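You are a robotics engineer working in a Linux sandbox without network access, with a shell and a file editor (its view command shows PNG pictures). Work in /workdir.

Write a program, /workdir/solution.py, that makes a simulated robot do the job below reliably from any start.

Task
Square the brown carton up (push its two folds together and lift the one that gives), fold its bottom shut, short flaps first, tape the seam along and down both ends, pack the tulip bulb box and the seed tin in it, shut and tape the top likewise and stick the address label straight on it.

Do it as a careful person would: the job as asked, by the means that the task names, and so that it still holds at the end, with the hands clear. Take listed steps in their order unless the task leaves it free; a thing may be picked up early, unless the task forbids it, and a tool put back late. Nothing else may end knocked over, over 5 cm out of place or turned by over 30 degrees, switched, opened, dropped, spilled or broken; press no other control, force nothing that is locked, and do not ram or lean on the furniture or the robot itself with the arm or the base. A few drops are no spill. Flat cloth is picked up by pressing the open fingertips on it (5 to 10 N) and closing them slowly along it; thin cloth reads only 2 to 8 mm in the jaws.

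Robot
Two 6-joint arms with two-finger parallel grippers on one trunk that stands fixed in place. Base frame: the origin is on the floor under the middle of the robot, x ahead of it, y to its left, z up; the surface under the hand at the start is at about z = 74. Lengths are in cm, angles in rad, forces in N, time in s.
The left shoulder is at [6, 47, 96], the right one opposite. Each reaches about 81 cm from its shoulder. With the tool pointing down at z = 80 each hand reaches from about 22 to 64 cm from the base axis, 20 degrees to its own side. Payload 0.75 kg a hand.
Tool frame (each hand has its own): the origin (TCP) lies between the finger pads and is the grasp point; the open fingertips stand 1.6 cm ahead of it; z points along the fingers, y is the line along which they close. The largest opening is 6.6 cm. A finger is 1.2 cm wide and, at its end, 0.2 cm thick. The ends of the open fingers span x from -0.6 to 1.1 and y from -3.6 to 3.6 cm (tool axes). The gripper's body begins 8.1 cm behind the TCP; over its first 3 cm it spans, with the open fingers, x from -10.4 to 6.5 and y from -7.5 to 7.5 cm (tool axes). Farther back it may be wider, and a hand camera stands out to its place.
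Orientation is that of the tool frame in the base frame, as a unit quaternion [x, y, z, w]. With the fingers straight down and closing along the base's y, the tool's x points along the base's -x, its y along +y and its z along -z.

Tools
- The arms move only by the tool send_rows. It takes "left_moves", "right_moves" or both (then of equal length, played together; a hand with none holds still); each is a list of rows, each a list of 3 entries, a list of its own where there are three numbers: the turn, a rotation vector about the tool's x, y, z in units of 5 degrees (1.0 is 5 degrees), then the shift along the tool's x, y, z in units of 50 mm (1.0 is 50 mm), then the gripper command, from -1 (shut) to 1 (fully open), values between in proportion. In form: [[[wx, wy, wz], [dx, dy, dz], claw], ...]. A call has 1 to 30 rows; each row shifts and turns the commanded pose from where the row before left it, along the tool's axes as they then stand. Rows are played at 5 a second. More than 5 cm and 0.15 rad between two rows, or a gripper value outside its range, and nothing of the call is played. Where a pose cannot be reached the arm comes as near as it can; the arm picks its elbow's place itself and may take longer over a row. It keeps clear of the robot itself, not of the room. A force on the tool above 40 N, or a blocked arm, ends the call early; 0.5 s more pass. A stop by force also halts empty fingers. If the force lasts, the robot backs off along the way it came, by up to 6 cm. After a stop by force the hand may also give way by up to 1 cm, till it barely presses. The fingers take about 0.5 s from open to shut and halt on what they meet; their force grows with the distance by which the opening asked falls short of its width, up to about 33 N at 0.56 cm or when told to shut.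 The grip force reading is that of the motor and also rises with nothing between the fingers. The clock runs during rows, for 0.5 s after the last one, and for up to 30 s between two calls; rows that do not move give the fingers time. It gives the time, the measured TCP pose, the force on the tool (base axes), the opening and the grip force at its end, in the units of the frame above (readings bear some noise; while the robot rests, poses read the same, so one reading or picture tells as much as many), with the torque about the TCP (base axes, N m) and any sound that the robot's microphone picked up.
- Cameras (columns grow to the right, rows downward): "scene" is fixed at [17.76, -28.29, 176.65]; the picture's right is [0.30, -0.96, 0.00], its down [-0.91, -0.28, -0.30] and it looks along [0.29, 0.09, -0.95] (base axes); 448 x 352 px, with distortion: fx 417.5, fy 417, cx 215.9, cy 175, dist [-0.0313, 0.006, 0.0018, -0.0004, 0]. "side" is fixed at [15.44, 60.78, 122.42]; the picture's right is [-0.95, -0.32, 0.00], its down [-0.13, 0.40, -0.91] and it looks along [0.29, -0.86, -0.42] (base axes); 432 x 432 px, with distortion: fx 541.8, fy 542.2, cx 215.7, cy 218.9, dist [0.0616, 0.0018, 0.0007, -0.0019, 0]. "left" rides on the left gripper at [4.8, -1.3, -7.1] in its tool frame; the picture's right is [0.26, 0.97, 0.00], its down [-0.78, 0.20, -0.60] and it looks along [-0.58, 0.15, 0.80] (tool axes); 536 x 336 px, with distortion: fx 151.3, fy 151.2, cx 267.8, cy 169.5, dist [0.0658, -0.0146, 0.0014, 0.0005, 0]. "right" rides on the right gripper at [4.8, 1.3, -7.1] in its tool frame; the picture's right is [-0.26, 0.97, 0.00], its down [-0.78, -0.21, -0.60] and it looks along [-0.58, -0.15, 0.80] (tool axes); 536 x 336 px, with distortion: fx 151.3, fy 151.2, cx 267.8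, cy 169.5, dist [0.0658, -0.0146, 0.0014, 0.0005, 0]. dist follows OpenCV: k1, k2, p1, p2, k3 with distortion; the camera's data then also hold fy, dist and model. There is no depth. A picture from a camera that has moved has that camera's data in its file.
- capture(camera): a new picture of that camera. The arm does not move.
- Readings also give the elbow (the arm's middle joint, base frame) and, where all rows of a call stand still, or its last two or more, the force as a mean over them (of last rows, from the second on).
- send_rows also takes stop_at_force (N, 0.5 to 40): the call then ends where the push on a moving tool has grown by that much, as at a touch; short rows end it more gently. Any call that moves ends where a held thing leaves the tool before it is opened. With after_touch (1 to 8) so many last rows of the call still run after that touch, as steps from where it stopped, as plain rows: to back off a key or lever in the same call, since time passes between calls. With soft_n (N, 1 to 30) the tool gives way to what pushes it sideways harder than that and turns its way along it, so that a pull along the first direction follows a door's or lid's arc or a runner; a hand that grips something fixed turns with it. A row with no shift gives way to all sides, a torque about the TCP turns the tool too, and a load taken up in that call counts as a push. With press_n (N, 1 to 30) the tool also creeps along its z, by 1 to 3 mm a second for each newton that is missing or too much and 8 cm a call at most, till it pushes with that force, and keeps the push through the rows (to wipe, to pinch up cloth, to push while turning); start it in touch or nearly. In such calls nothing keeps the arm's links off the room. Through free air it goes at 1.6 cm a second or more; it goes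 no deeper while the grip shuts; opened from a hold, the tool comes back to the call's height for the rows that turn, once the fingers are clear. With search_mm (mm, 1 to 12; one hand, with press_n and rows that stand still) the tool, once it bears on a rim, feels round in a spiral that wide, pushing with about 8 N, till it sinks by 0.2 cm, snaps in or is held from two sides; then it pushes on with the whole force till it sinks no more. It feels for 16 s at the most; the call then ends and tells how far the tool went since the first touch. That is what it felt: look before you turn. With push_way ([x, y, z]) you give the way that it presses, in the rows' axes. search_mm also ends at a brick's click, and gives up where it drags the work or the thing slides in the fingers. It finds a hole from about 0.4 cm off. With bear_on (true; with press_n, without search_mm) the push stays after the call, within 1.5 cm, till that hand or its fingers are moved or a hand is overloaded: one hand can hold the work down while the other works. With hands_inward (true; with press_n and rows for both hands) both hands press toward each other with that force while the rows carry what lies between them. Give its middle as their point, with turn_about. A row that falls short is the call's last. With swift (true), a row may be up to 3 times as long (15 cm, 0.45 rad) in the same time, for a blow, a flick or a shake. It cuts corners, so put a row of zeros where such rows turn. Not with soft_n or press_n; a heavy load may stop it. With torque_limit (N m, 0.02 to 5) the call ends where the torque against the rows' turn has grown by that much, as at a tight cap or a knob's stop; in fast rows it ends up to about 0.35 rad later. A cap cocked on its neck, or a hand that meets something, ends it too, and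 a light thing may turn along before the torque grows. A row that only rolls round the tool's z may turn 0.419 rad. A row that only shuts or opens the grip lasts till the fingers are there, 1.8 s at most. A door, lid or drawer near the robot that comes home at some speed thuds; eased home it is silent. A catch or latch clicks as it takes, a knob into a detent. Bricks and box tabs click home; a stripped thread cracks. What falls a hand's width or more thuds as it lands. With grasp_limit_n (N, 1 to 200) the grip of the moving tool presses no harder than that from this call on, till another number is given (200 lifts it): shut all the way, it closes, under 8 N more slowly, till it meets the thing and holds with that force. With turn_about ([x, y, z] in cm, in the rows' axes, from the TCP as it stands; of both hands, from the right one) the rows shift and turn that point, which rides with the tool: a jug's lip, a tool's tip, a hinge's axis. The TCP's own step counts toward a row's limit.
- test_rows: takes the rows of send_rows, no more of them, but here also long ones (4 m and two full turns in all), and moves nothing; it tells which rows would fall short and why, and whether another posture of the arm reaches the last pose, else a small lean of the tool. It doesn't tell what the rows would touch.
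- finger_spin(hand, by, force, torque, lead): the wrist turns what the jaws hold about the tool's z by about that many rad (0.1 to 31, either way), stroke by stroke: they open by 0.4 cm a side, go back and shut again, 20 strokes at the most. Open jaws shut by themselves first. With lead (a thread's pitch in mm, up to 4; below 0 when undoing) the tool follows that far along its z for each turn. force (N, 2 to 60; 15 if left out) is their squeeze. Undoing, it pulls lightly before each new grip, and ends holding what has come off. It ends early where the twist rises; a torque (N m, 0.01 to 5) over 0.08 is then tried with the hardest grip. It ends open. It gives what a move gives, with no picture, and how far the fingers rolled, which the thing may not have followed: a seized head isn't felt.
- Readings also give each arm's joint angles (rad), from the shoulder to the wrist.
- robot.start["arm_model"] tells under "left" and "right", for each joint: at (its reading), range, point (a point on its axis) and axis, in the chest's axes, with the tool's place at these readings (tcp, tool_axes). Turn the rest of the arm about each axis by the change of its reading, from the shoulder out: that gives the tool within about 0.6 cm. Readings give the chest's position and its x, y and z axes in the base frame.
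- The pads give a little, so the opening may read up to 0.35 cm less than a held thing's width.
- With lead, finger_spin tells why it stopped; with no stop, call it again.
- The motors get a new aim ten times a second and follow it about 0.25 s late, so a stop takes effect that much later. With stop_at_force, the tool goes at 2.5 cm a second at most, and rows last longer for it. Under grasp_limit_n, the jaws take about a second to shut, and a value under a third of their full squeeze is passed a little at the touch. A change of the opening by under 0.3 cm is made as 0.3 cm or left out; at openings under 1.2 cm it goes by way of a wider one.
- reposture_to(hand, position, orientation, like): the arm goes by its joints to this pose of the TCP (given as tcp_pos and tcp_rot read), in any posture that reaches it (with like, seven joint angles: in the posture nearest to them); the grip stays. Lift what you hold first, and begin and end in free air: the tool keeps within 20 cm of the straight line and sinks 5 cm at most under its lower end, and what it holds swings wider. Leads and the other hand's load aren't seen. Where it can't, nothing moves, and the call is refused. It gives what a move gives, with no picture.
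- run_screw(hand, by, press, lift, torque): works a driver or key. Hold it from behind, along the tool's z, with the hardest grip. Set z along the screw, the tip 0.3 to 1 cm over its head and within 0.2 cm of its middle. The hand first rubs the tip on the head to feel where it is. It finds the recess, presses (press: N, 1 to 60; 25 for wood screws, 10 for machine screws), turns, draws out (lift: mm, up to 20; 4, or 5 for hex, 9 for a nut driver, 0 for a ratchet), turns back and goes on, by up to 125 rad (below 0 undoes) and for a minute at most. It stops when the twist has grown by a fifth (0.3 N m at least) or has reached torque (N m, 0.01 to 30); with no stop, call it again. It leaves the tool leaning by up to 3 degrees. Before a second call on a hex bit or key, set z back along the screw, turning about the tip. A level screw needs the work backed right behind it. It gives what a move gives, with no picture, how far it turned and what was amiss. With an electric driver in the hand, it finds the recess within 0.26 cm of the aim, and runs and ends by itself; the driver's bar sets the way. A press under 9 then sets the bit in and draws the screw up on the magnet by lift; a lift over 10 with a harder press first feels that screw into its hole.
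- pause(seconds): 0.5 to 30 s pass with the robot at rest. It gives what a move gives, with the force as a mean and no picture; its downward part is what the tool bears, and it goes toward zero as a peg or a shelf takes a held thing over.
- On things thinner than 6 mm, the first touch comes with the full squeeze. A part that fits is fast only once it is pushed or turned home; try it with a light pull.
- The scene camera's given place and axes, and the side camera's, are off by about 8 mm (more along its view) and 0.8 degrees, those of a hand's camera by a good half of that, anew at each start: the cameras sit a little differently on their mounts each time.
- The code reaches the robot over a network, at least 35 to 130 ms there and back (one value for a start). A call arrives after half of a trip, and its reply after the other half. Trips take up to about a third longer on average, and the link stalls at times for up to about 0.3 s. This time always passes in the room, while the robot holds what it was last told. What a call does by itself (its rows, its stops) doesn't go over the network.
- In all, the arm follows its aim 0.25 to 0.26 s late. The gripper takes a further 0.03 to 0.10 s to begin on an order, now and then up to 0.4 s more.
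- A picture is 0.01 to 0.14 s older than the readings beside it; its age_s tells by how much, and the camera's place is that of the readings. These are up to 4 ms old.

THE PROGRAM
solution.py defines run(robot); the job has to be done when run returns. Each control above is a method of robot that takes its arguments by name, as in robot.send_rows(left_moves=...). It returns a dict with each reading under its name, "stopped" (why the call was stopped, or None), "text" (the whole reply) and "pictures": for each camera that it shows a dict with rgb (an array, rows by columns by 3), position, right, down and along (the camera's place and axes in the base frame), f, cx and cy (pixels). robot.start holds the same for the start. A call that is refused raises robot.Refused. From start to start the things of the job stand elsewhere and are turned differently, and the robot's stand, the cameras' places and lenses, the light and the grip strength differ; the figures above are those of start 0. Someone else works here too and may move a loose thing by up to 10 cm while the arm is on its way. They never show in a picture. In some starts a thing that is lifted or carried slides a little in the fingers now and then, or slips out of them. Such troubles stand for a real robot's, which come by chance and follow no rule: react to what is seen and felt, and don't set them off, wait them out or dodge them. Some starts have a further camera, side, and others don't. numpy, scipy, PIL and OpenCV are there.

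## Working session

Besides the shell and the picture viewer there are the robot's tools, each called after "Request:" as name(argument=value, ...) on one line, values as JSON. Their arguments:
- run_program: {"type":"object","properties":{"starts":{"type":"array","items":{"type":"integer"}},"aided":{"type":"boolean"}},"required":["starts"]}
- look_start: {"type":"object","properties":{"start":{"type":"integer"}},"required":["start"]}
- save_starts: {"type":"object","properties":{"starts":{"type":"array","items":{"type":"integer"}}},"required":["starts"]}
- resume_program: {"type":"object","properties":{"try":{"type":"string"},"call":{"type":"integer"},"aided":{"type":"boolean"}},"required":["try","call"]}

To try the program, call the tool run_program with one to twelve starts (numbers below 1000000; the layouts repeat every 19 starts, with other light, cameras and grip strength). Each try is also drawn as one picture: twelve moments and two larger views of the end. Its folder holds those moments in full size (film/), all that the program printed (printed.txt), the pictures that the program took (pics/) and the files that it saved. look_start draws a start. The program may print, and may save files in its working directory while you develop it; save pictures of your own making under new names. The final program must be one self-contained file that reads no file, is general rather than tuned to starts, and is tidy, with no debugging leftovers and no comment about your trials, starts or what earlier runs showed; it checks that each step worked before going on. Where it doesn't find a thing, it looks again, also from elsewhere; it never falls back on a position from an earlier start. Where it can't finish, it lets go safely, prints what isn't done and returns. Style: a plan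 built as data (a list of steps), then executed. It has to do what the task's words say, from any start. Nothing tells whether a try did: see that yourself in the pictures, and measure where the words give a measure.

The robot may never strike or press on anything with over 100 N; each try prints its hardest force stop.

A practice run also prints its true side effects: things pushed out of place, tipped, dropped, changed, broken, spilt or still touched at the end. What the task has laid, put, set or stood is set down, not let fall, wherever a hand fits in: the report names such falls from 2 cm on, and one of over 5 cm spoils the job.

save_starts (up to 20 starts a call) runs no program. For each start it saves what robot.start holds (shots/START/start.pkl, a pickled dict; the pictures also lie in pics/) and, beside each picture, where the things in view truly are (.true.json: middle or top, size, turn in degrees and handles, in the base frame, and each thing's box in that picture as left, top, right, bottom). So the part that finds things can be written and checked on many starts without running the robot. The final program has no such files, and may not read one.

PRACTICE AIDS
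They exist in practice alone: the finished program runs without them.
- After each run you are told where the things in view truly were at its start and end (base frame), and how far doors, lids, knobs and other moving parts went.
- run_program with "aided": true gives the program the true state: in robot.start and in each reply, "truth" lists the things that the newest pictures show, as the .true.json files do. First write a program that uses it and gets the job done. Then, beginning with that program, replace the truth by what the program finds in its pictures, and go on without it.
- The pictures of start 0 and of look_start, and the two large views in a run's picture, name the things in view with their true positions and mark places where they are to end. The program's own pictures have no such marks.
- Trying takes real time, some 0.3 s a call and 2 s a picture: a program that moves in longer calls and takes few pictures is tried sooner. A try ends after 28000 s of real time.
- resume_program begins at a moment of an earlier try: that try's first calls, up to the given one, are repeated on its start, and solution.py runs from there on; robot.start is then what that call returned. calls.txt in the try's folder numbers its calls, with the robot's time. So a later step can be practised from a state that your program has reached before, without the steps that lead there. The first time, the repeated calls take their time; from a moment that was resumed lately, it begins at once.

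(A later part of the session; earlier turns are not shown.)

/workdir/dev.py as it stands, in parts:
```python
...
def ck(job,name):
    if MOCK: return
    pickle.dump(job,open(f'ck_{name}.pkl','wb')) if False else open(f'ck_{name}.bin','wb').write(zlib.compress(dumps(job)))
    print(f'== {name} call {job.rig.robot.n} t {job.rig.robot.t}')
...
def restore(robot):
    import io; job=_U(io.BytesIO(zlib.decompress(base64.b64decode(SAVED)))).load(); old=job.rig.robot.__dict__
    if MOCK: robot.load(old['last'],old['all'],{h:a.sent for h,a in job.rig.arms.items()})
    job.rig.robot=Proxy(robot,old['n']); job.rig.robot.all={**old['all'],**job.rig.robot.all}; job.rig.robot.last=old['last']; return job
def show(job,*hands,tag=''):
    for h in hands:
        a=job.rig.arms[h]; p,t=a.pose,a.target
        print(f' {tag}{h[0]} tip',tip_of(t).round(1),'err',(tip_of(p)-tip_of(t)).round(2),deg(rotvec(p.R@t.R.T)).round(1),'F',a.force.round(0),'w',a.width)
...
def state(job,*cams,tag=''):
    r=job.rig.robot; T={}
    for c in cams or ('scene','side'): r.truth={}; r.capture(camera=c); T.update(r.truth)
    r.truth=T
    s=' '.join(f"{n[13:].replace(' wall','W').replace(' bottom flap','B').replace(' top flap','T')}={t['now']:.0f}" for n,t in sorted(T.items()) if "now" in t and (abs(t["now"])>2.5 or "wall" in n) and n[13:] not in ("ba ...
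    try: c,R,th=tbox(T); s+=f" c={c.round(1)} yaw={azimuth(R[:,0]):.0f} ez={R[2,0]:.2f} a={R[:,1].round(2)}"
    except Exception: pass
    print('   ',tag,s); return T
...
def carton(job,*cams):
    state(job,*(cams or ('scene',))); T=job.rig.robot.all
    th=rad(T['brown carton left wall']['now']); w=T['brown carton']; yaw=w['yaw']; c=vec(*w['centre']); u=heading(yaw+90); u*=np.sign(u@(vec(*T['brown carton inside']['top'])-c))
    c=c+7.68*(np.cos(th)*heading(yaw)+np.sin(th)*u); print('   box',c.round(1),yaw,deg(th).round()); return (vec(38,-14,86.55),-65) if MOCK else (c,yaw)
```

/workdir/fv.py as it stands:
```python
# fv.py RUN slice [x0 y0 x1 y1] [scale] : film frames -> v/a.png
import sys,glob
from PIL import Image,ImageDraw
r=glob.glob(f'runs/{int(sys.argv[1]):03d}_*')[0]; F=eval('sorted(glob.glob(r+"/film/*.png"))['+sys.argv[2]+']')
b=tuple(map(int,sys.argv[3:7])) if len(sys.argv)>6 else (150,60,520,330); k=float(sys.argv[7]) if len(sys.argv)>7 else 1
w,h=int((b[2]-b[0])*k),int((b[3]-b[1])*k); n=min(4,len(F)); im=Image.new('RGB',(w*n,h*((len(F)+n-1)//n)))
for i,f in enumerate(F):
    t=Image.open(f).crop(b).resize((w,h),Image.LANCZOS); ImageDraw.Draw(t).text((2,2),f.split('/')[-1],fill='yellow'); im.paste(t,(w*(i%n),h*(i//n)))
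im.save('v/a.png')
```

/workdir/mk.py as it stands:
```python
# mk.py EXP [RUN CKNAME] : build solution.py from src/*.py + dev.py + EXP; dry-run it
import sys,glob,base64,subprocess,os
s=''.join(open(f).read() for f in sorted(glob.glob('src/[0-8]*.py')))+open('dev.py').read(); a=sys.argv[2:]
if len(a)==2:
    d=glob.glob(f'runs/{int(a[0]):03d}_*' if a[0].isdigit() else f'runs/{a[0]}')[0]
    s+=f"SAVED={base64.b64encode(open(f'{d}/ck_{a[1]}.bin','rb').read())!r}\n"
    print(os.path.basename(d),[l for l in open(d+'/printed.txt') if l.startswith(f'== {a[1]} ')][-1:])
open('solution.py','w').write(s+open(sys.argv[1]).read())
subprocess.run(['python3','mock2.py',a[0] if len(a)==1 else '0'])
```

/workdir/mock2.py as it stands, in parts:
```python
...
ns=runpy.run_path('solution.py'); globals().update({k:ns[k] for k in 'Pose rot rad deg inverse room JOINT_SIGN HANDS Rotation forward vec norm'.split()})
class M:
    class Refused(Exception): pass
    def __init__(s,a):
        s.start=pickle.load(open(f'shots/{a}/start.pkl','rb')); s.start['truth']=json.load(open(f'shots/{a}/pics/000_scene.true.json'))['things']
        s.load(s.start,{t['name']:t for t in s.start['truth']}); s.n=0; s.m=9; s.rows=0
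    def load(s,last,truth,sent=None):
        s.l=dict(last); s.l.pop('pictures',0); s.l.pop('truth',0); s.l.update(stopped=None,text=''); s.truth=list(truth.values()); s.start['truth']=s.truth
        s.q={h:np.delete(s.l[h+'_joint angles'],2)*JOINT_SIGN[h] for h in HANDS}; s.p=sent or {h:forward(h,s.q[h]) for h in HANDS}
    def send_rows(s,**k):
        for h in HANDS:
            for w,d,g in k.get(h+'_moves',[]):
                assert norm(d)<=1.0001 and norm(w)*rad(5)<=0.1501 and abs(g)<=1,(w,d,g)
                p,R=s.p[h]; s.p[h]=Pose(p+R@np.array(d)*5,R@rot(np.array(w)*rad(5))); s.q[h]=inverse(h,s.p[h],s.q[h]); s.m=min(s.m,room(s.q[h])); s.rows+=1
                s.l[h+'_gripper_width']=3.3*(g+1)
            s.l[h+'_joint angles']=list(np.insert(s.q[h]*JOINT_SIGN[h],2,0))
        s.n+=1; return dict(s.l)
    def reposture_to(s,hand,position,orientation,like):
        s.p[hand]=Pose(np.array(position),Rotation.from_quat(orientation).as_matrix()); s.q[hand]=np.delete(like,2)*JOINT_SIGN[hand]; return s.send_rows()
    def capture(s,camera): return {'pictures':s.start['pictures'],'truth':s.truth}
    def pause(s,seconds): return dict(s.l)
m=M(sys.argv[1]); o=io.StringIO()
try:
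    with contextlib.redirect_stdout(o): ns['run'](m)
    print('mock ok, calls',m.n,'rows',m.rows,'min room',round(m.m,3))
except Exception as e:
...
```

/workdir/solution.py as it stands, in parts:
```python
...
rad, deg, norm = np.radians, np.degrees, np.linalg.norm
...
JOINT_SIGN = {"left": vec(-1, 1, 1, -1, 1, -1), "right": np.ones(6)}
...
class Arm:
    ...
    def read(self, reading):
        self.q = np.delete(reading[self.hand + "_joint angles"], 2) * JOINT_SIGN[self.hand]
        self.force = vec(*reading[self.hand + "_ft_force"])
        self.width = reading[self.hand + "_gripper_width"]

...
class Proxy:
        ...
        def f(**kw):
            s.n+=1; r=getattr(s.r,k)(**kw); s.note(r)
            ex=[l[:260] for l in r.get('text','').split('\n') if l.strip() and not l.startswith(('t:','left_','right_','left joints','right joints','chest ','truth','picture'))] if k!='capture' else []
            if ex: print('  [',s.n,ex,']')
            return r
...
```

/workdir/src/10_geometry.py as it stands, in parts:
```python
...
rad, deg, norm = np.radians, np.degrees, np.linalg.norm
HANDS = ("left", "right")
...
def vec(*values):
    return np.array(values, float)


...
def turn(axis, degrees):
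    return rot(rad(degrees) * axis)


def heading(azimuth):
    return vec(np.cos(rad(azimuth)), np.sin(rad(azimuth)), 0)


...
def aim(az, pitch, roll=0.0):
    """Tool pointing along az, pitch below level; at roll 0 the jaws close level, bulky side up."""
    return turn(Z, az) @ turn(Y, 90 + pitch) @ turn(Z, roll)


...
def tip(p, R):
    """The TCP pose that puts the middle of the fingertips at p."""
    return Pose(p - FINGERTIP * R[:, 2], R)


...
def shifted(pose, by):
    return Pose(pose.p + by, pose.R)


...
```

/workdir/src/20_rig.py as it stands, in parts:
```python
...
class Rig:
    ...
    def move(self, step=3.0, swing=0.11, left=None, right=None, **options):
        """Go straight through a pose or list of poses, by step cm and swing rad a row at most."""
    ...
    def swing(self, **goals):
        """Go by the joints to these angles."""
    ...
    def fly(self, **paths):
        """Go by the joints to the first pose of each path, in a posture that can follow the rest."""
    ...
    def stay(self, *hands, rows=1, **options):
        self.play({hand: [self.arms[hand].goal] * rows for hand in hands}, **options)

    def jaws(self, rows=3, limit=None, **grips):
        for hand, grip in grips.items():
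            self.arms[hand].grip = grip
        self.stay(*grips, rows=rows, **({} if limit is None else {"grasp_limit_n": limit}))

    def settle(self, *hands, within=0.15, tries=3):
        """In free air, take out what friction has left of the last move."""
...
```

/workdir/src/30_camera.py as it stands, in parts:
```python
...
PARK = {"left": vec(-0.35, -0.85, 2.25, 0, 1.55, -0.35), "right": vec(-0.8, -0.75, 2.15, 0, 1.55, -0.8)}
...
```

Request:
resume_program(try="042_start4", call=123, aided=true)

```text
start 4: the program ran to its end; ended at 208 s after 15 calls; force stops 0; side effects: none; picture: runs/049_start4/film.png
truly, at the start (base frame, cm): brown carton middle [36.9, -9.4, 74.2], turned -96.0 degrees; tulip bulb box middle [34.3, 11.4, 77.5], turned -30.0 degrees; brown carton inside top [32.4, -8.9, 81.8], turned -96.0 degrees; seed tin middle [30.4, 23.0, 77.7], turned 141.0 degrees; address label middle [55.1, 17.2, 81.5], turned -88.0 degrees; brown carton left wall middle [37.2, -6.4, 74.8], turned to 2.0 degrees (shut 90.0, open 0.0); brown carton left bottom flap middle [28.8, -5.5, 74.8], turned to 0.0 degrees (shut 90.0, open 0.0); brown carton front bottom flap middle [28.0, -8.4, 74.2], turned to 0.0 degrees (shut 90.0, open 0.0); brown carton back wall middle [35.3, -24.3, 75.1], turned to 178.0 degrees (shut 90.0, open 0.0); brown carton left top flap middle [45.6, -7.3, 74.8], turned to 0.0 degrees (shut 90.0, open 0.0); brown carton back bottom flap middle [26.4, -23.3, 75.1], turned to 0.0 degrees (shut 90.0, open 0.0); brown carton front top flap middle [45.7, -10.3, 74.2], turned to 0.0 degrees (shut 90.0, open 0.0); brown carton right wall middle [35.0, -27.3, 74.4], turned to 2.0 degrees (shut 90.0, open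 0.0); brown carton back top flap middle [44.1, -25.2, 75.1], turned to 0.0 degrees (shut 90.0, open 0.0); brown carton right bottom flap middle [26.5, -26.4, 74.4], turned to -0.0 degrees (shut 90.0, open 0.0); label feeder middle [57.7, 17.3, 77.7], turned -88.0 degrees
truly, at the end (base frame, cm): brown carton middle [31.1, -15.9, 86.6], turned -64.0 degrees; tulip bulb box middle [41.5, 23.2, 77.5], turned -40.0 degrees; brown carton inside top [37.9, -12.5, 91.1], turned -64.0 degrees; seed tin middle [30.4, 23.0, 77.7], turned 141.0 degrees; address label middle [55.1, 17.2, 81.5], turned -88.0 degrees; brown carton left bottom flap middle [34.9, -6.4, 92.4], turned to 73.1 degrees (shut 90.0, open 0.0); brown carton right bottom flap middle [41.2, -18.9, 92.1], turned to 78.1 degrees (shut 90.0, open 0.0); brown carton front bottom flap middle [31.0, -16.0, 95.5], turned to -1.5 degrees (shut 90.0, open 0.0); brown carton back bottom flap middle [45.1, -9.4, 95.5], turned to -1.5 degrees (shut 90.0, open 0.0); brown carton right wall middle [42.8, -22.3, 86.6], turned to 88.5 degrees (shut 90.0, open 0.0); brown carton left wall middle [33.3, -3.1, 86.6], turned to 88.5 degrees (shut 90.0, open 0.0); brown carton back wall middle [45.0, -9.5, 86.6], turned to 91.5 degrees (shut 90.0, open 0.0); brown carton right top flap middle [42.7, -22.3, 78.2], turned to 0.3 degrees (shut 90.0, open 0.0); brown carton left top flap middle [33.3, -3.1, 78.2], turned to -0.0 degrees (shut 90.0, open 0.0); brown carton front top flap middle [31.2, -15.9, 77.8], turned to 1.8 degrees (shut 90.0, open 0.0); brown carton back top flap middle [45.0, -9.5, 77.8], turned to 0.7 degrees (shut 90.0, open 0.0)
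truly, parts that move: brown carton left wall turns from 90 (shut) to 0 (open) degrees: 2 at the start, 2 to 88.6 on the way, 88.5 at the end; brown carton left bottom flap turns from 90 (shut) to 0 (open) degrees: 0 at the start, 0 to 137.6 on the way, 73.1 at the end; brown carton front bottom flap turns from 90 (shut) to 0 (open) degrees: 0 at the start, -1.5 to 0.1 on the way, -1.5 at the end; brown carton back wall turns from 90 (shut) to 0 (open) degrees: 178 at the start, 91.4 to 178 on the way, 91.5 at the end; brown carton left top flap turns from 90 (shut) to 0 (open) degrees: 0 at the start, 0 to 0 on the way, -0 at the end; brown carton back bottom flap turns from 90 (shut) to 0 (open) degrees: 0 at the start, -2.5 to 1.4 on the way, -1.5 at the end; brown carton front top flap turns from 90 (shut) to 0 (open) degrees: 0 at the start, 0 to 1.8 on the way, 1.8 at the end; brown carton right wall turns from 90 (shut) to 0 (open) degrees: 2 at the start, 2 to 88.6 on the way, 88.5 at the end
     leftB=76 leftW=87 rightB=80 c=[ 38.2 -12.9  86.6] yaw=-64 ez=0.00 a=[ 0.  0. -1.]
 l tip [34.4 -6.3 89.2] err [ 0.18 -0.5   1.2 ] [-1.4 -0.5  0.3] F [-2.  3.  3.] w 0.0
 r tip [ 41.1 -20.7  89.2] err [-0.65  0.65  0.  ] [0.3 0.3 0.6] F [-4.  2.  2.] w 0.0
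     leftB=109 leftW=88 rightB=124 c=[ 38.1 -12.8  86.6] yaw=-64 ez=0.00 a=[ 0.  0. -1.]
 l tip [34.  -5.4 88.5] err [ 0.22 -0.58  1.15] [-1.4 -0.5  0.2] F [-1.  1.  2.] w 0.0
 r tip [ 41.5 -21.6  88.5] err [-0.72  0.92  0.07] [0.6 0.2 0.7] F [-4.  2.  2.] w 0.0
     leftB=127 leftW=88 rightB=138 c=[ 38.  -12.8  86.6] yaw=-64 ez=0.00 a=[ 0.  0. -1.]
 l tip [33.8 -5.  88.3] err [ 0.27 -0.47  0.92] [-1.3 -0.5  0.1] F [  9. -14.   4.] w 0.0
 r tip [ 41.7 -22.1  88.3] err [-0.74  1.29  0.13] [ 0.8 -0.3  1. ] F [-0.  5.  5.] w 0.0
     leftB=138 leftW=89 rightB=144 c=[ 38.1 -12.6  86.6] yaw=-64 ez=0.00 a=[ 0.  0. -1.]
     leftB=73 leftW=88 rightB=78 c=[ 38.  -12.7  86.6] yaw=-64 ez=0.00 a=[ 0.  0. -1.]
== short call 138 t 208.1
```

```bash
cd /workdir && cat > e.py <<'E'
S=lambda x:np.sin(rad(x)); Cs=lambda x:np.cos(rad(x))
def arc(phi,rr,off): return rr*S(phi)-off*Cs(phi), rr*Cs(phi)+off*S(phi)
@safe
def run(robot):
    job=restore(robot); rig=job.rig; r=rig.robot
    c=vec(38.,-12.7,86.6); yaw=-64; e=heading(yaw); a=heading(yaw+90)
    def P(s,phi,off=0.4,up=0):
        x,z=arc(phi,np.interp(phi,(30,90,135,160),(6.3,4.5,3.5,3.3)),off); R=aim(yaw+90+90*s,np.interp(phi,(110,150),(60,72 if s<0 else 78)),90*s)
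        return tip(c+s*(10.68-x)*e-0.5*a+(4.75+z+up)*Z,R)
    both=lambda *A:dict(left=[P(-1,*x) for x in A],right=[P(1,*x) for x in A])
    rig.move(**both((75,2))); rig.settle(*HANDS,within=0.25)
    for hold in (5,20):
        rig.move(step=1,**both(*[(p,) for p in range(90,151,15)])); show(job,*HANDS); state(job,'scene'); r.pause(seconds=hold); state(job,'scene')
        rig.move(**both((135,),(110,),(90,1.5),(60,2,1))); state(job,'scene')
    rig.move(**both((60,2,10))); r.pause(seconds=20); state(job,'scene'); ck(job,'short')
    def lg(s,phi,off=0.5,up=0):
        x,z=arc(phi,np.interp(phi,(0,90),(6,5)),off)
        return tip(c+s*0.5*e-s*(7.68-x)*a+(5.15+z+0.5*S(phi)+up)*Z,aim(yaw+90+90*s,35,0))
    both=lambda *A,**k:dict(left=[lg(-1,*x) for x in A],right=[lg(1,*x) for x in A])
    rig.move(**both((0,2.5,6))); rig.move(**both((0,2))); rig.settle(*HANDS)
    for A in ((0,15),(30,45),(60,75),(90,100)):
        rig.move(step=1,**both(*[(p,) for p in A])); state(job,'scene')
    show(job,*HANDS); r.pause(seconds=20)
    rig.move(**both((60,1),(30,2),(30,2,8))); c,yaw=carton(job); ck(job,'long')
E
python3 mk.py e.py 49 short
```

```text
mock ok, calls 19 rows 192 min room 0.473
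049_start4 ['== short call 138 t 208.1\n']
```

Request:
resume_program(try="049_start4", call=138, aided=true)

```text
start 4: the program ran to its end; ended at 281 s after 27 calls; force stops 1, the hardest at 42 N; side effects: order carton back bottom is still touched; order carton front bottom is still touched; picture: runs/050_start4/film.png
truly, at the start (base frame, cm): brown carton middle [36.9, -9.4, 74.2], turned -96.0 degrees; tulip bulb box middle [34.3, 11.4, 77.5], turned -30.0 degrees; brown carton inside top [32.4, -8.9, 81.8], turned -96.0 degrees; seed tin middle [30.4, 23.0, 77.7], turned 141.0 degrees; address label middle [55.1, 17.2, 81.5], turned -88.0 degrees; brown carton left wall middle [37.2, -6.4, 74.8], turned to 2.0 degrees (shut 90.0, open 0.0); brown carton left bottom flap middle [28.8, -5.5, 74.8], turned to 0.0 degrees (shut 90.0, open 0.0); brown carton front bottom flap middle [28.0, -8.4, 74.2], turned to 0.0 degrees (shut 90.0, open 0.0); brown carton back wall middle [35.3, -24.3, 75.1], turned to 178.0 degrees (shut 90.0, open 0.0); brown carton left top flap middle [45.6, -7.3, 74.8], turned to 0.0 degrees (shut 90.0, open 0.0); brown carton back bottom flap middle [26.4, -23.3, 75.1], turned to 0.0 degrees (shut 90.0, open 0.0); brown carton front top flap middle [45.7, -10.3, 74.2], turned to 0.0 degrees (shut 90.0, open 0.0); brown carton right wall middle [35.0, -27.3, 74.4], turned to 2.0 degrees (shut 90.0, open 0.0); brown carton back top flap middle [44.1, -25.2, 75.1], turned to 0.0 degrees (shut 90.0, open 0.0); brown carton right bottom flap middle [26.5, -26.4, 74.4], turned to -0.0 degrees (shut 90.0, open 0.0); label feeder middle [57.7, 17.3, 77.7], turned -88.0 degrees
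truly, at the end (base frame, cm): brown carton middle [34.7, -14.7, 86.6], turned -58.0 degrees; tulip bulb box middle [41.5, 23.2, 77.5], turned -40.0 degrees; brown carton inside top [41.3, -10.6, 90.9], turned -58.0 degrees; seed tin middle [30.4, 23.0, 77.7], turned 141.0 degrees; address label middle [55.1, 17.2, 81.5], turned -88.0 degrees; brown carton front bottom flap middle [35.9, -14.0, 95.3], turned to 18.0 degrees (shut 90.0, open 0.0); brown carton back bottom flap middle [47.3, -7.0, 95.1], turned to 11.9 degrees (shut 90.0, open 0.0); brown carton right bottom flap middle [45.0, -16.5, 91.8], turned to 80.4 degrees (shut 90.0, open 0.0); brown carton left bottom flap middle [37.7, -4.7, 91.7], turned to 81.5 degrees (shut 90.0, open 0.0); brown carton back wall middle [47.8, -6.7, 86.2], turned to 90.3 degrees (shut 90.0, open 0.0); brown carton right wall middle [46.8, -19.8, 86.4], turned to 89.7 degrees (shut 90.0, open 0.0); brown carton left wall middle [35.6, -1.6, 86.4], turned to 89.7 degrees (shut 90.0, open 0.0); brown carton front top flap middle [34.4, -14.8, 77.8], turned to -0.8 degrees (shut 90.0, open 0.0); brown carton back top flap middle [46.5, -7.5, 77.6], turned to 18.6 degrees (shut 90.0, open 0.0); brown carton right top flap middle [46.6, -19.9, 78.0], turned to 0.6 degrees (shut 90.0, open 0.0); brown carton left top flap middle [35.4, -1.7, 78.0], turned to -0.0 degrees (shut 90.0, open 0.0)
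truly, parts that move: brown carton left wall turns from 90 (shut) to 0 (open) degrees: 2 at the start, 2 to 89.7 on the way, 89.7 at the end; brown carton left bottom flap turns from 90 (shut) to 0 (open) degrees: 0 at the start, 0 to 137.6 on the way, 81.5 at the end; brown carton front bottom flap turns from 90 (shut) to 0 (open) degrees: 0 at the start, -1.5 to 18 on the way, 18 at the end; brown carton back wall turns from 90 (shut) to 0 (open) degrees: 178 at the start, 90.3 to 178 on the way, 90.3 at the end; brown carton left top flap turns from 90 (shut) to 0 (open) degrees: 0 at the start, 0 to 0 on the way, -0 at the end; brown carton back bottom flap turns from 90 (shut) to 0 (open) degrees: 0 at the start, -2.5 to 15.5 on the way, 11.9 at the end; brown carton front top flap turns from 90 (shut) to 0 (open) degrees: 0 at the start, -10.4 to 1.8 on the way, -0.8 at the end; brown carton right wall turns from 90 (shut) to 0 (open) degrees: 2 at the start, 2 to 89.7 on the way, 89.7 at the end
 l tip [33.8 -5.2 88.6] err [ 0.17 -0.47  0.53] [-1.2 -0.4 -0.1] F [-2.  3.  0.] w 0.0
 r tip [ 41.3 -20.7  88.6] err [-0.58  0.67 -0.08] [0.5 0.2 0.3] F [-5.  0.  1.] w 0.0
     leftB=135 leftW=88 rightB=135 c=[ 38.  -12.6  86.6] yaw=-64 ez=0.00 a=[ 0.  0. -1.]
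     leftB=135 leftW=88 rightB=135 c=[ 38.  -12.6  86.6] yaw=-63 ez=0.00 a=[ 0.  0. -1.]
     leftB=80 leftW=88 rightB=78 c=[ 38.  -12.6  86.6] yaw=-63 ez=0.00 a=[ 0.  0. -1.]
 l tip [33.8 -5.2 88.6] err [ 0.11 -0.52  0.68] [-1.3 -0.6 -0.2] F [-2.  3.  1.] w 0.0
 r tip [ 41.3 -20.7  88.6] err [-0.62  0.64 -0.01] [0.4 0.7 0.5] F [-5.  0.  1.] w 0.0
     leftB=133 leftW=88 rightB=135 c=[ 38.  -12.6  86.6] yaw=-63 ez=0.00 a=[ 0.  0. -1.]
     leftB=133 leftW=88 rightB=136 c=[ 38.1 -12.5  86.6] yaw=-63 ez=0.00 a=[ 0.  0. -1.]
     leftB=80 leftW=88 rightB=79 c=[ 38.1 -12.5  86.6] yaw=-63 ez=0.00 a=[ 0.  0. -1.]
     leftB=80 leftW=88 rightB=79 c=[ 38.1 -12.5  86.6] yaw=-63 ez=0.00 a=[ 0.  0. -1.]
== short call 155 t 268.8
     backB=14 backT=6 frontB=16 leftB=81 leftW=90 rightB=79 c=[ 38.9 -12.   86.6] yaw=-62 ez=0.00 a=[ 0.  0. -1.]
     backB=16 backT=16 frontB=18 frontT=-10 leftB=81 leftW=90 rightB=80 c=[ 40.6 -11.   86.5] yaw=-59 ez=0.00 a=[-0.01 -0.01 -1.  ]
  [ 165 ['stops so far: 1, the hardest at 42 N', 'stopped in row 4 (right hand): the force on the tool passed its limit at 42 N (the readings are from after the stop); the commanded pose is now the measured one'] ]
FAIL Stopped('stopped in row 4 (right hand): the force on the tool passed its limit at 42 N (the readings are from after the stop); the commanded pose is now the measured one') [681, 279] rig.move(step=1,**both(*[(p,) for p in A])); state(job,'scene')
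```

```bash
cd /workdir
cat > e.py <<'E'
S=lambda x:np.sin(rad(x)); Cs=lambda x:np.cos(rad(x))
def arc(phi,rr,off): return rr*S(phi)-off*Cs(phi), rr*Cs(phi)+off*S(phi)
@safe
def run(robot):
    job=restore(robot); rig=job.rig; r=rig.robot
    c=vec(38.2,-13.35,86.6); yaw=-63; e=heading(yaw); a=heading(yaw+90); top=c+5.15*Z
    def L(phi,rr,off=0.4,up=0):
        x,z=arc(phi,rr,off); return tip(top-1.2*a-(10.68-x)*e+(z-0.4+up)*Z,aim(yaw,55,-90))
    def Rt(s,x,z,w,g,outer=False):
        R=turn(e,g)@aim(yaw+180,68,180); o=a*Cs(g)+Z*S(g); assert abs(R[:,1]@o)>0.99
        return tip(top+s*e+(7.68-x)*a+z*Z+(-w/2 if outer else w/2)*o,R)
    def Rs(phi,rr,off=0.6,up=0,w=6.6,g=5): x,z=arc(phi,rr,off); return Rt(10.68-x,5,z-0.4+up,w,g)
    rig.left.grip=-1; rig.right.grip=1
    rig.fly(left=[L(45,6,1,8),L(45,6,1),L(105,4.5)],right=[Rs(45,6,1,8),Rs(45,6,1),Rs(105,4.5),Rs(105,4.5,g=35),Rt(6,4.4,0,4,-15,True)])
    rig.move(left=L(45,6,1,3),right=Rs(45,6,1,3)); rig.settle(*HANDS)
    A=[(p,np.interp(p,(0,90),(6,4.5))) for p in range(45,106,15)]
    rig.move(step=1,left=[L(*x) for x in A],right=[Rs(*x) for x in A],push={'left':-4*Z,'right':-4*Z}); show(job,*HANDS); state(job,'scene')
    rig.move(right=Rs(105,4.5,g=35),swing=0.07); show(job,'right'); state(job,'scene')
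    rig.move(right=Rs(105,4.5,g=35,w=4),step=0.2,grip={'right':4/3.3-1}); show(job,'right'); state(job,'scene')
    rig.move(right=Rt(6.3,*arc(58,4.5,0.4),4,10,True),step=0.7,swing=0.07,push={'right':0*Z}); show(job,'right'); state(job,'scene')
    rig.move(left=[L(90,4.5,0.4,2),L(90,2,0.8,10)],push={'left':0*Z})
    rig.move(right=[Rt(6.3,*arc(p,4.5,0.5),4,g,True) for p,g in ((70,0),(90,-15))],step=0.7,swing=0.07); rig.stay('right',rows=2,push={'right':-5*Z})
    rig.move(right=Rt(6.3,*arc(90,4.5,0.5),0.6,-15,True),step=0.25,grip={'right':0.6/3.3-1}); show(job,'right'); state(job,'scene'); ck(job,'far')
    def L2(phi,rr,off=0.5,up=0):
        x,z=arc(phi,rr,off); return tip(top-6*e+(x-7.68+3.3)*a+(z+up+0.4*S(phi))*Z,aim(yaw,50,0))
    rig.move(left=[L2(0,5.5,3,6),L2(0,5.5,2)],grip={'left':1}); rig.settle('left')
    rig.move(left=[L2(p,np.interp(p,(0,90),(5.5,4.4))) for p in range(0,91,15)],step=1); rig.stay('left',rows=2,push={'left':-8*Z}); show(job,*HANDS); state(job,'scene')
    rig.move(right=[shifted(rig.right.target,3*Z),shifted(rig.right.target,12*Z+8*e)],push={'right':0*Z}); rig.swing(right=PARK['right']); carton(job,'scene','side'); ck(job,'shut')
E
python3 mk.py e.py 42 short
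```

```text
mock ok, calls 21 rows 169 min room 0.108
042_start4 ['== short call 135 t 206.9\n']
```

Request:
resume_program(try="042_start4", call=135, aided=true)

```text
start 4: the program ran to its end; ended at 232 s after 19 calls; force stops 0; side effects: order carton back bottom is still touched; order carton right bottom is still touched; picture: runs/051_start4/film.png
truly, at the start (base frame, cm): brown carton middle [36.9, -9.4, 74.2], turned -96.0 degrees; tulip bulb box middle [34.3, 11.4, 77.5], turned -30.0 degrees; brown carton inside top [32.4, -8.9, 81.8], turned -96.0 degrees; seed tin middle [30.4, 23.0, 77.7], turned 141.0 degrees; address label middle [55.1, 17.2, 81.5], turned -88.0 degrees; brown carton left wall middle [37.2, -6.4, 74.8], turned to 2.0 degrees (shut 90.0, open 0.0); brown carton left bottom flap middle [28.8, -5.5, 74.8], turned to 0.0 degrees (shut 90.0, open 0.0); brown carton front bottom flap middle [28.0, -8.4, 74.2], turned to 0.0 degrees (shut 90.0, open 0.0); brown carton back wall middle [35.3, -24.3, 75.1], turned to 178.0 degrees (shut 90.0, open 0.0); brown carton left top flap middle [45.6, -7.3, 74.8], turned to 0.0 degrees (shut 90.0, open 0.0); brown carton back bottom flap middle [26.4, -23.3, 75.1], turned to 0.0 degrees (shut 90.0, open 0.0); brown carton front top flap middle [45.7, -10.3, 74.2], turned to 0.0 degrees (shut 90.0, open 0.0); brown carton right wall middle [35.0, -27.3, 74.4], turned to 2.0 degrees (shut 90.0, open 0.0); brown carton back top flap middle [44.1, -25.2, 75.1], turned to 0.0 degrees (shut 90.0, open 0.0); brown carton right bottom flap middle [26.5, -26.4, 74.4], turned to -0.0 degrees (shut 90.0, open 0.0); label feeder middle [57.7, 17.3, 77.7], turned -88.0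 degrees
truly, at the end (base frame, cm): brown carton middle [27.2, -19.5, 87.8], turned -61.0 degrees; tulip bulb box middle [41.5, 23.2, 77.5], turned -40.0 degrees; brown carton inside top [34.2, -15.6, 91.6], turned -61.0 degrees; seed tin middle [30.4, 23.0, 77.7], turned 141.0 degrees; address label middle [55.1, 17.2, 81.5], turned -88.0 degrees; brown carton back bottom flap middle [41.6, -12.2, 95.5], turned to -2.7 degrees (shut 90.0, open 0.0); brown carton right bottom flap middle [38.0, -21.8, 92.6], turned to 78.4 degrees (shut 90.0, open 0.0); brown carton back wall middle [40.9, -12.6, 86.6], turned to 93.0 degrees (shut 90.0, open 0.0); brown carton left bottom flap middle [30.7, -9.6, 93.6], turned to 62.6 degrees (shut 90.0, open 0.0); brown carton right wall middle [39.3, -25.4, 87.2], turned to 87.0 degrees (shut 90.0, open 0.0); brown carton front bottom flap middle [27.7, -19.2, 96.6], turned to -1.3 degrees (shut 90.0, open 0.0); brown carton left wall middle [28.8, -6.8, 87.2], turned to 87.0 degrees (shut 90.0, open 0.0); brown carton back top flap middle [40.3, -13.0, 77.8], turned to -0.1 degrees (shut 90.0, open 0.0); brown carton right top flap middle [38.7, -25.7, 78.7], turned to 0.3 degrees (shut 90.0, open 0.0); brown carton front top flap middle [26.7, -19.8, 78.9], turned to 1.2 degrees (shut 90.0, open 0.0); brown carton left top flap middle [28.3, -7.1, 78.7], turned to -0.0 degrees (shut 90.0, open 0.0)
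truly, parts that move: brown carton left wall turns from 90 (shut) to 0 (open) degrees: 2 at the start, 2 to 92.5 on the way, 87 at the end; brown carton left bottom flap turns from 90 (shut) to 0 (open) degrees: 0 at the start, 0 to 106.9 on the way, 62.6 at the end; brown carton front bottom flap turns from 90 (shut) to 0 (open) degrees: 0 at the start, -1.4 to 0 on the way, -1.3 at the end; brown carton back wall turns from 90 (shut) to 0 (open) degrees: 178 at the start, 87.5 to 178 on the way, 93 at the end; brown carton left top flap turns from 90 (shut) to 0 (open) degrees: 0 at the start, 0 to 0 on the way, -0 at the end; brown carton back bottom flap turns from 90 (shut) to 0 (open) degrees: 0 at the start, -2.7 to 17.1 on the way, -2.7 at the end; brown carton front top flap turns from 90 (shut) to 0 (open) degrees: 0 at the start, 0 to 5.1 on the way, 1.2 at the end; brown carton right wall turns from 90 (shut) to 0 (open) degrees: 2 at the start, 2 to 92.5 on the way, 87 at the end
 l tip [34.3 -8.3 90.6] err [ 0.11  0.15 -0.19] [0.3 0.2 0.3] F [ 0. -2.  6.] w 0.0
 r tip [ 46.3 -16.1  91.1] err [-0.   -0.04  0.18] [-0.8 -0.8  0.7] F [ 1.  2. 10.] w 6.6
     leftB=106 leftW=88 rightB=97 c=[ 38.2 -13.5  86.6] yaw=-63 ez=0.00 a=[ 0.  0. -1.]
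 r tip [ 45.8 -16.4  92.7] err [-0.04 -0.09  0.19] [-0.6 -0.3  0.5] F [6. 3. 1.] w 6.6
     backB=7 leftB=107 leftW=92 rightB=98 c=[ 37.5 -13.9  86.6] yaw=-67 ez=0.00 a=[ 0.  0. -1.]
 r tip [ 44.9 -16.9  91.9] err [0.25 0.26 1.23] [ 0.5 -1.6  0.5] F [7. 4. 7.] w 4.08
     backB=17 frontT=5 leftB=107 leftW=92 rightB=87 c=[ 37.  -14.1  86.6] yaw=-68 ez=0.00 a=[ 0.  0. -1.]
 r tip [ 42.9 -18.   94.1] err [ 0.21 -0.03  0.36] [-0.  -0.5 -0.1] F [-4. -2. -1.] w 4.0
     backB=4 leftB=107 leftW=92 rightB=61 c=[ 36.  -14.2  86.6] yaw=-73 ez=0.00 a=[ 0.  0. -1.]
 r tip [ 43.6 -17.7  92.3] err [ 0.49 -0.75 -0.05] [-1.9 -1.2  0. ] F [-5. -4.  2.] w 1.04
     backB=-3 leftB=63 leftW=87 rightB=78 c=[ 34.2 -15.8  87.1] yaw=-62 ez=-0.00 a=[-0.06 -0.03 -1.  ]
== far call 153 t 230.0
  [ 154 ['stopped in row 2 (right hand): the held thing left the tool; the commanded pose is now the measured one'] ]
FAIL Stopped('stopped in row 2 (right hand): the held thing left the tool; the commanded pose is now the measured one') [685, 279] rig.move(left=[L2(0,5.5,3,6),L2(0,5.5,2)],grip={'left':1}); rig.settle
```

```bash
cd /workdir && ls runs/051_start4/film runs/051_start4/pics | head -40 && python3 fv.py 51 "-8:" 170 60 480 300 1.0
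```

```text
runs/051_start4/film:
00_207s.png
01_207s.png
02_207s.png
03_217s.png
04_219s.png
05_219s.png
06_221s.png
07_221s.png
08_223s.png
09_230s.png
10_230s.png
11_232s.png

runs/051_start4/pics:
172_scene.json
172_scene.png
179_scene.json
179_scene.png
181_scene.json
181_scene.png
183_scene.json
183_scene.png
185_scene.json
185_scene.png
190_scene.json
190_scene.png
```

View /workdir/v/a.png

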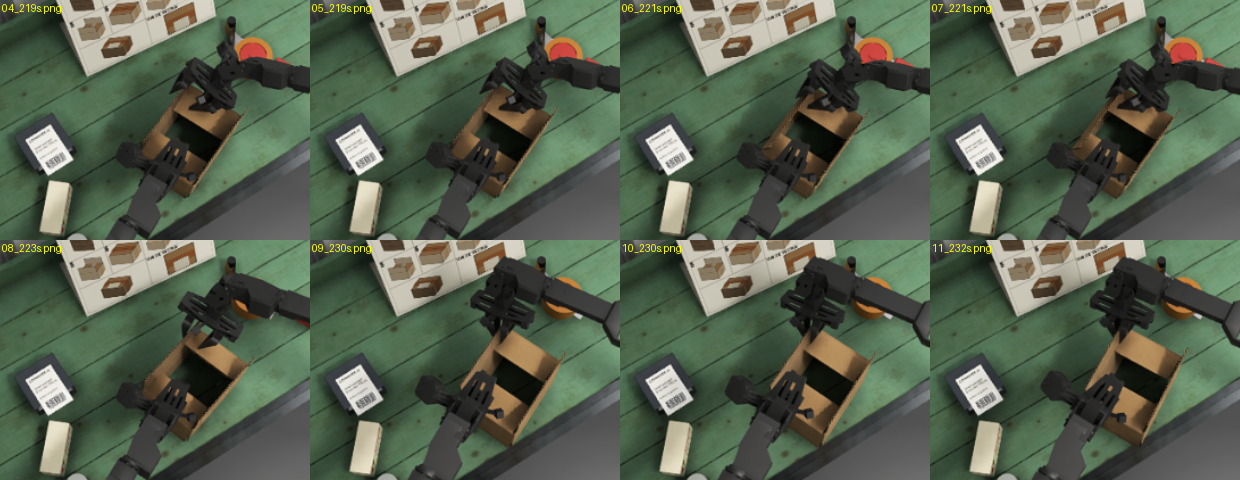

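```bash
cd /workdir
cat > e.py <<'E'
S=lambda x:np.sin(rad(x)); Cs=lambda x:np.cos(rad(x))
def arc(phi,rr,off): return rr*S(phi)-off*Cs(phi), rr*Cs(phi)+off*S(phi)
@safe
def run(robot):
    job=restore(robot); rig=job.rig; r=rig.robot
    c=vec(38.2,-13.35,86.6); yaw=-63; e=heading(yaw); a=heading(yaw+90); top=c+5.15*Z
    def P(s,phi,off=0.4,up=0):
        x,z=arc(phi,np.interp(phi,(30,90,135,160),(6.3,4.0,3.5,3.3)),off); R=aim(yaw+90+90*s,50 if s<0 else np.interp(phi,(110,150),(60,78)),90*s)
        return tip(c+s*(10.68-x)*e-0.5*a+(4.75+z+up)*Z,R)
    V=lambda z:tip(top-1.3*a+z*Z,aim(yaw+180,90,90))
    rig.left.grip=rig.right.grip=-1
    rig.fly(left=[P(-1,45,1,8),P(-1,100)],right=[P(1,45,1,8),P(1,150),V(6),V(-2)]); rig.move(left=P(-1,45,1,1),right=P(1,45,1,1)); rig.settle(*HANDS,within=0.25)
    rig.move(step=1,left=[P(-1,min(p,90)) for p in range(60,151,15)],right=[P(1,p) for p in range(60,151,15)],hold=2,push={'left':-4*Z}); state(job,'scene')
    rig.move(right=[P(1,120),P(1,90,1.5),P(1,70,2,1),V(5),V(2)]); rig.settle('right'); state(job,'scene')
    rig.move(right=V(-0.9),step=1); show(job,*HANDS)
    for w in (5,5.5,6):
        rig.jaws(right=w/3.3-1,rows=3); print(w,rig.right.width,r.last['right_finger_force'])
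    state(job,'scene'); rig.move(right=V(-1.9),step=0.5,hold=1); show(job,'right'); print(rig.right.width,r.last['right_finger_force'])
    rig.move(left=[P(-1,80,1,1),P(-1,45,1,6)],push={'left':0*Z}); state(job,'scene'); ck(job,'spread')
    def lg(phi,off=0.5,up=0):
        x,z=arc(phi,np.interp(phi,(30,90),(6,5)),off); return tip(top-4*e+(7.68-x)*a+(z+up)*Z,aim(yaw-20,40,0))
    rig.move(left=[shifted(lg(0,2.5,4),-10*e),shifted(lg(0,2.5),-3*e),lg(0,2)]); rig.settle('left'); rig.move(left=lg(0))
    for p in (15,30,45,60,75,90):
        rig.move(left=lg(p),step=0.8,push={'left':(2+p/25)*(-Cs(p)*a-S(p)*Z)}); show(job,'left'); state(job,'scene')
    show(job,'right'); ck(job,'far')
E
python3 mk.py e.py 42 short
```

```text
mock ok, calls 21 rows 116 min room 0.561
042_start4 ['== short call 135 t 206.9\n']
```

Request:
resume_program(try="042_start4", call=135, aided=true)

```text
start 4: the program ran to its end; ended at 231 s after 20 calls; force stops 0; side effects: order carton left bottom is still touched; order carton right bottom is still touched; picture: runs/052_start4/film.png
truly, at the start (base frame, cm): brown carton middle [36.9, -9.4, 74.2], turned -96.0 degrees; tulip bulb box middle [34.3, 11.4, 77.5], turned -30.0 degrees; brown carton inside top [32.4, -8.9, 81.8], turned -96.0 degrees; seed tin middle [30.4, 23.0, 77.7], turned 141.0 degrees; address label middle [55.1, 17.2, 81.5], turned -88.0 degrees; brown carton left wall middle [37.2, -6.4, 74.8], turned to 2.0 degrees (shut 90.0, open 0.0); brown carton left bottom flap middle [28.8, -5.5, 74.8], turned to 0.0 degrees (shut 90.0, open 0.0); brown carton front bottom flap middle [28.0, -8.4, 74.2], turned to 0.0 degrees (shut 90.0, open 0.0); brown carton back wall middle [35.3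, -24.3, 75.1], turned to 178.0 degrees (shut 90.0, open 0.0); brown carton left top flap middle [45.6, -7.3, 74.8], turned to 0.0 degrees (shut 90.0, open 0.0); brown carton back bottom flap middle [26.4, -23.3, 75.1], turned to 0.0 degrees (shut 90.0, open 0.0); brown carton front top flap middle [45.7, -10.3, 74.2], turned to 0.0 degrees (shut 90.0, open 0.0); brown carton right wall middle [35.0, -27.3, 74.4], turned to 2.0 degrees (shut 90.0, open 0.0); brown carton back top flap middle [44.1, -25.2, 75.1], turned to 0.0 degrees (shut 90.0, open 0.0); brown carton right bottom flap middle [26.5, -26.4, 74.4], turned to -0.0 degrees (shut 90.0, open 0.0); label feeder middle [57.7, 17.3, 77.7], turned -88.0 degrees
truly, at the end (base frame, cm): brown carton middle [31.7, -17.3, 86.6], turned -61.0 degrees; tulip bulb box middle [41.5, 23.2, 77.5], turned -40.0 degrees; brown carton inside top [38.4, -13.6, 91.1], turned -61.0 degrees; seed tin middle [30.4, 23.0, 77.7], turned 141.0 degrees; address label middle [55.1, 17.2, 81.5], turned -88.0 degrees; brown carton left bottom flap middle [35.0, -7.6, 90.2], turned to 106.9 degrees (shut 90.0, open 0.0); brown carton front bottom flap middle [31.6, -17.3, 95.5], turned to -1.5 degrees (shut 90.0, open 0.0); brown carton right bottom flap middle [42.0, -19.8, 92.4], turned to 73.8 degrees (shut 90.0, open 0.0); brown carton left wall middle [33.3, -4.4, 86.6], turned to 88.4 degrees (shut 90.0, open 0.0); brown carton back bottom flap middle [45.4, -10.1, 95.5], turned to -1.4 degrees (shut 90.0, open 0.0); brown carton back wall middle [45.3, -10.2, 86.6], turned to 91.6 degrees (shut 90.0, open 0.0); brown carton right wall middle [43.7, -23.1, 86.6], turned to 88.4 degrees (shut 90.0, open 0.0); brown carton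 front top flap middle [31.7, -17.3, 77.8], turned to 0.7 degrees (shut 90.0, open 0.0); brown carton left top flap middle [33.3, -4.4, 78.2], turned to -0.0 degrees (shut 90.0, open 0.0); brown carton back top flap middle [45.3, -10.2, 77.8], turned to 0.9 degrees (shut 90.0, open 0.0); brown carton right top flap middle [43.7, -23.0, 78.2], turned to 0.3 degrees (shut 90.0, open 0.0)
truly, parts that move: brown carton left wall turns from 90 (shut) to 0 (open) degrees: 2 at the start, 2 to 90.6 on the way, 88.4 at the end; brown carton left bottom flap turns from 90 (shut) to 0 (open) degrees: 0 at the start, 0 to 119.6 on the way, 106.9 at the end; brown carton front bottom flap turns from 90 (shut) to 0 (open) degrees: 0 at the start, -1.5 to 0 on the way, -1.5 at the end; brown carton back wall turns from 90 (shut) to 0 (open) degrees: 178 at the start, 89.4 to 178 on the way, 91.6 at the end; brown carton left top flap turns from 90 (shut) to 0 (open) degrees: 0 at the start, 0 to 0 on the way, -0 at the end; brown carton back bottom flap turns from 90 (shut) to 0 (open) degrees: 0 at the start, -1.5 to 0 on the way, -1.4 at the end; brown carton front top flap turns from 90 (shut) to 0 (open) degrees: 0 at the start, -1.7 to 1.4 on the way, 0.7 at the end; brown carton right wall turns from 90 (shut) to 0 (open) degrees: 2 at the start, 2 to 90.6 on the way, 88.4 at the end
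     leftB=91 leftW=88 rightB=132 c=[ 38.2 -13.3  86.6] yaw=-63 ez=0.00 a=[ 0.  0. -1.]
     leftB=107 leftW=87 rightB=69 c=[ 38.2 -13.   86.6] yaw=-63 ez=0.00 a=[ 0.  0. -1.]
 l tip [34.7 -7.6 91.8] err [-0.06  0.96 -1.98] [2.2 1.5 0.9] F [-2.  4. -0.] w 0.0
 r tip [ 37.  -13.9  90.8] err [ 0.28 -0.29  0.01] [ 0.1  0.1 -0.8] F [ 2. -4.  6.] w 0.0
5 4.76 0.3
5.5 5.2 0.0
6 5.78 0.0
     leftB=119 leftW=91 rightB=66 c=[ 39.  -13.8  86.6] yaw=-62 ez=0.00 a=[ 0.  0. -1.]
 r tip [ 37.  -13.9  89.8] err [0.6  0.13 1.22] [ 2.1 -0.9 -1.7] F [ 2. -4. 22.] w 5.8
5.8 0.0
     leftB=100 leftW=89 rightB=69 c=[ 38.4 -13.4  86.6] yaw=-61 ez=0.00 a=[ 0.  0. -1.]
== spread call 154 t 229.5
  [ 155 ['stops so far: 1', 'stopped in row 5 (left hand): the arm was blocked; the commanded pose is now the measured one'] ]
FAIL Stopped('stopped in row 5 (left hand): the arm was blocked; the commanded pose is now the measured one') [681, 279] rig.move(left=[shifted(lg(0,2.5,4),-10*e),shifted(lg(0,2.5),-3*e),lg(0
```

```bash
cd /workdir && python3 fv.py 52 "-8::2" 230 100 440 290 1.4
```

```text
(no output)
```

View /workdir/v/a.png

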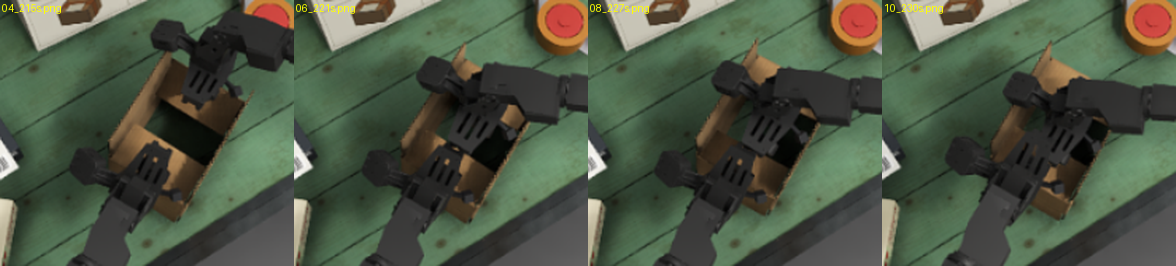

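```bash
cd /workdir && python3 - <<'E'
s=open('mock2.py').read()
s=s.replace("class M:","""from scipy.spatial import cKDTree
def blk(x,y,z): return np.stack(np.meshgrid(*[np.linspace(a,b,int((b-a)/1.2)+2) for a,b in (x,y,z)]),-1).reshape(-1,3)
BODY=np.vstack([blk((-2,2),(-7.5,7.5),(-11.1,-8.1)),blk((-10.4,-2),(-2.5,2.5),(-13,-8.1)),blk((2,6.5),(-2,2),(-10,-7.1)),blk((-2,3),(-3,3),(-22,-11))])
def cloud(h,q,w):
    P,J=ns['chain'](h,q); f=np.array([[x*(0.6+0.22*d),y*(w/2+k*(0.2+0.2*d)),1.6-d] for d in range(10) for x in (-1,0,1) for y in (-1,1) for k in (0,1)])
    arm=[p+d for p in np.linspace(J[2][0],J[4][0],12) for d in 2.5*np.vstack([np.eye(3),-np.eye(3)])]
    return np.vstack([np.vstack([BODY,f])@P.R.T+P.p,arm])
class M:""")
s=s.replace("""        for h in HANDS:
            for w,d,g in k.get(h+'_moves',[]):
""","""        for i in range(max(len(k.get(h+'_moves',[])) for h in HANDS)):
          for h in HANDS:
            for w,d,g in k.get(h+'_moves',[])[i:i+1]:
""")
s=s.replace("""        s.n+=1; return dict(s.l)""","""          if norm(s.p['left'].p-s.p['right'].p)<32:
            A,B=[cloud(h,s.q[h],s.l[h+'_gripper_width']) for h in HANDS]; d=cKDTree(A).query(B)[0].min()
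            if d<2.5:
                ln=[f.lineno for f in traceback.extract_stack() if f.filename=='solution.py' and f.lineno>N0][-1:]; s.near[str(ln and ln[0]-N0)]=round(min(d,s.near.get(str(ln and ln[0]-N0),9)),1)
        for h in HANDS: s.l[h+'_joint angles']=list(np.insert(s.q[h]*JOINT_SIGN[h],2,0))
        s.n+=1; return dict(s.l)""")
s=s.replace("s.n=0; s.m=9;","s.n=0; s.near={}; s.m=9;").replace("round(s.m,3))","round(s.m,3))").replace("round(m.m,3))","round(m.m,3),'hands near (e.py line: cm)',{k:float(v) for k,v in m.near.items()})")
s=s.replace("m=M(sys.argv[1])","N0=len(open('solution.py').read().split('\\n'))-len(open(os.environ.get('EXP','e.py')).read().split('\\n'))\nm=M(sys.argv[1])")
open('mock2.py','w').write(s)
E
sed -i "s/^subprocess.run/os.environ['EXP']=sys.argv[1]; subprocess.run/" mk.py
python3 mk.py e.py 42 short
sed -i "s/50 if s<0 else np.interp(phi,(110,150),(60,78))/np.interp(phi,(45,90),(45,25)) if s<0 else np.interp(phi,(110,150),(60,78))/; s/hold=2,push={'left':-4\*Z}); state(job,'scene')/hold=2,push={'left':-4*Z}); r.pause(seconds=4); state(job,'scene')/; s/rig.move(left=\[P(-1,80,1,1),P(-1,45,1,6)\]/rig.move(left=[P(-1,90,1),shifted(P(-1,90,1.5),-8*e)]/; s/left=\[shifted(lg(0,2.5,4),-10\*e),/left=[shifted(lg(0,2.5,0),-12*e),/" e.py && python3 mk.py e.py 42 short
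```

```text
mock ok, calls 21 rows 116 min room 0.561 hands near (e.py line: cm) {'14': 0.4, '15': 0.4, '17': 0.4, '18': 0.4, '19': 0.3, '22': 0.8, '24': 1.1}
042_start4 ['== short call 135 t 206.9\n']
mock ok, calls 21 rows 120 min room 0.555 hands near (e.py line: cm) {'22': 1.7, '24': 0.1}
042_start4 ['== short call 135 t 206.9\n']
```

```bash
cd /workdir && sed -i "s/tip(top-4\*e+(7.68-x)\*a+(z+up)\*Z,aim(yaw-20,40,0))/tip(top-5*e+(7.68-x)*a+(z+up)*Z,aim(yaw-15,26,0))/" e.py && python3 mk.py e.py 42 short
```

```text
mock ok, calls 21 rows 119 min room 0.555 hands near (e.py line: cm) {'24': 1.6}
042_start4 ['== short call 135 t 206.9\n']
```

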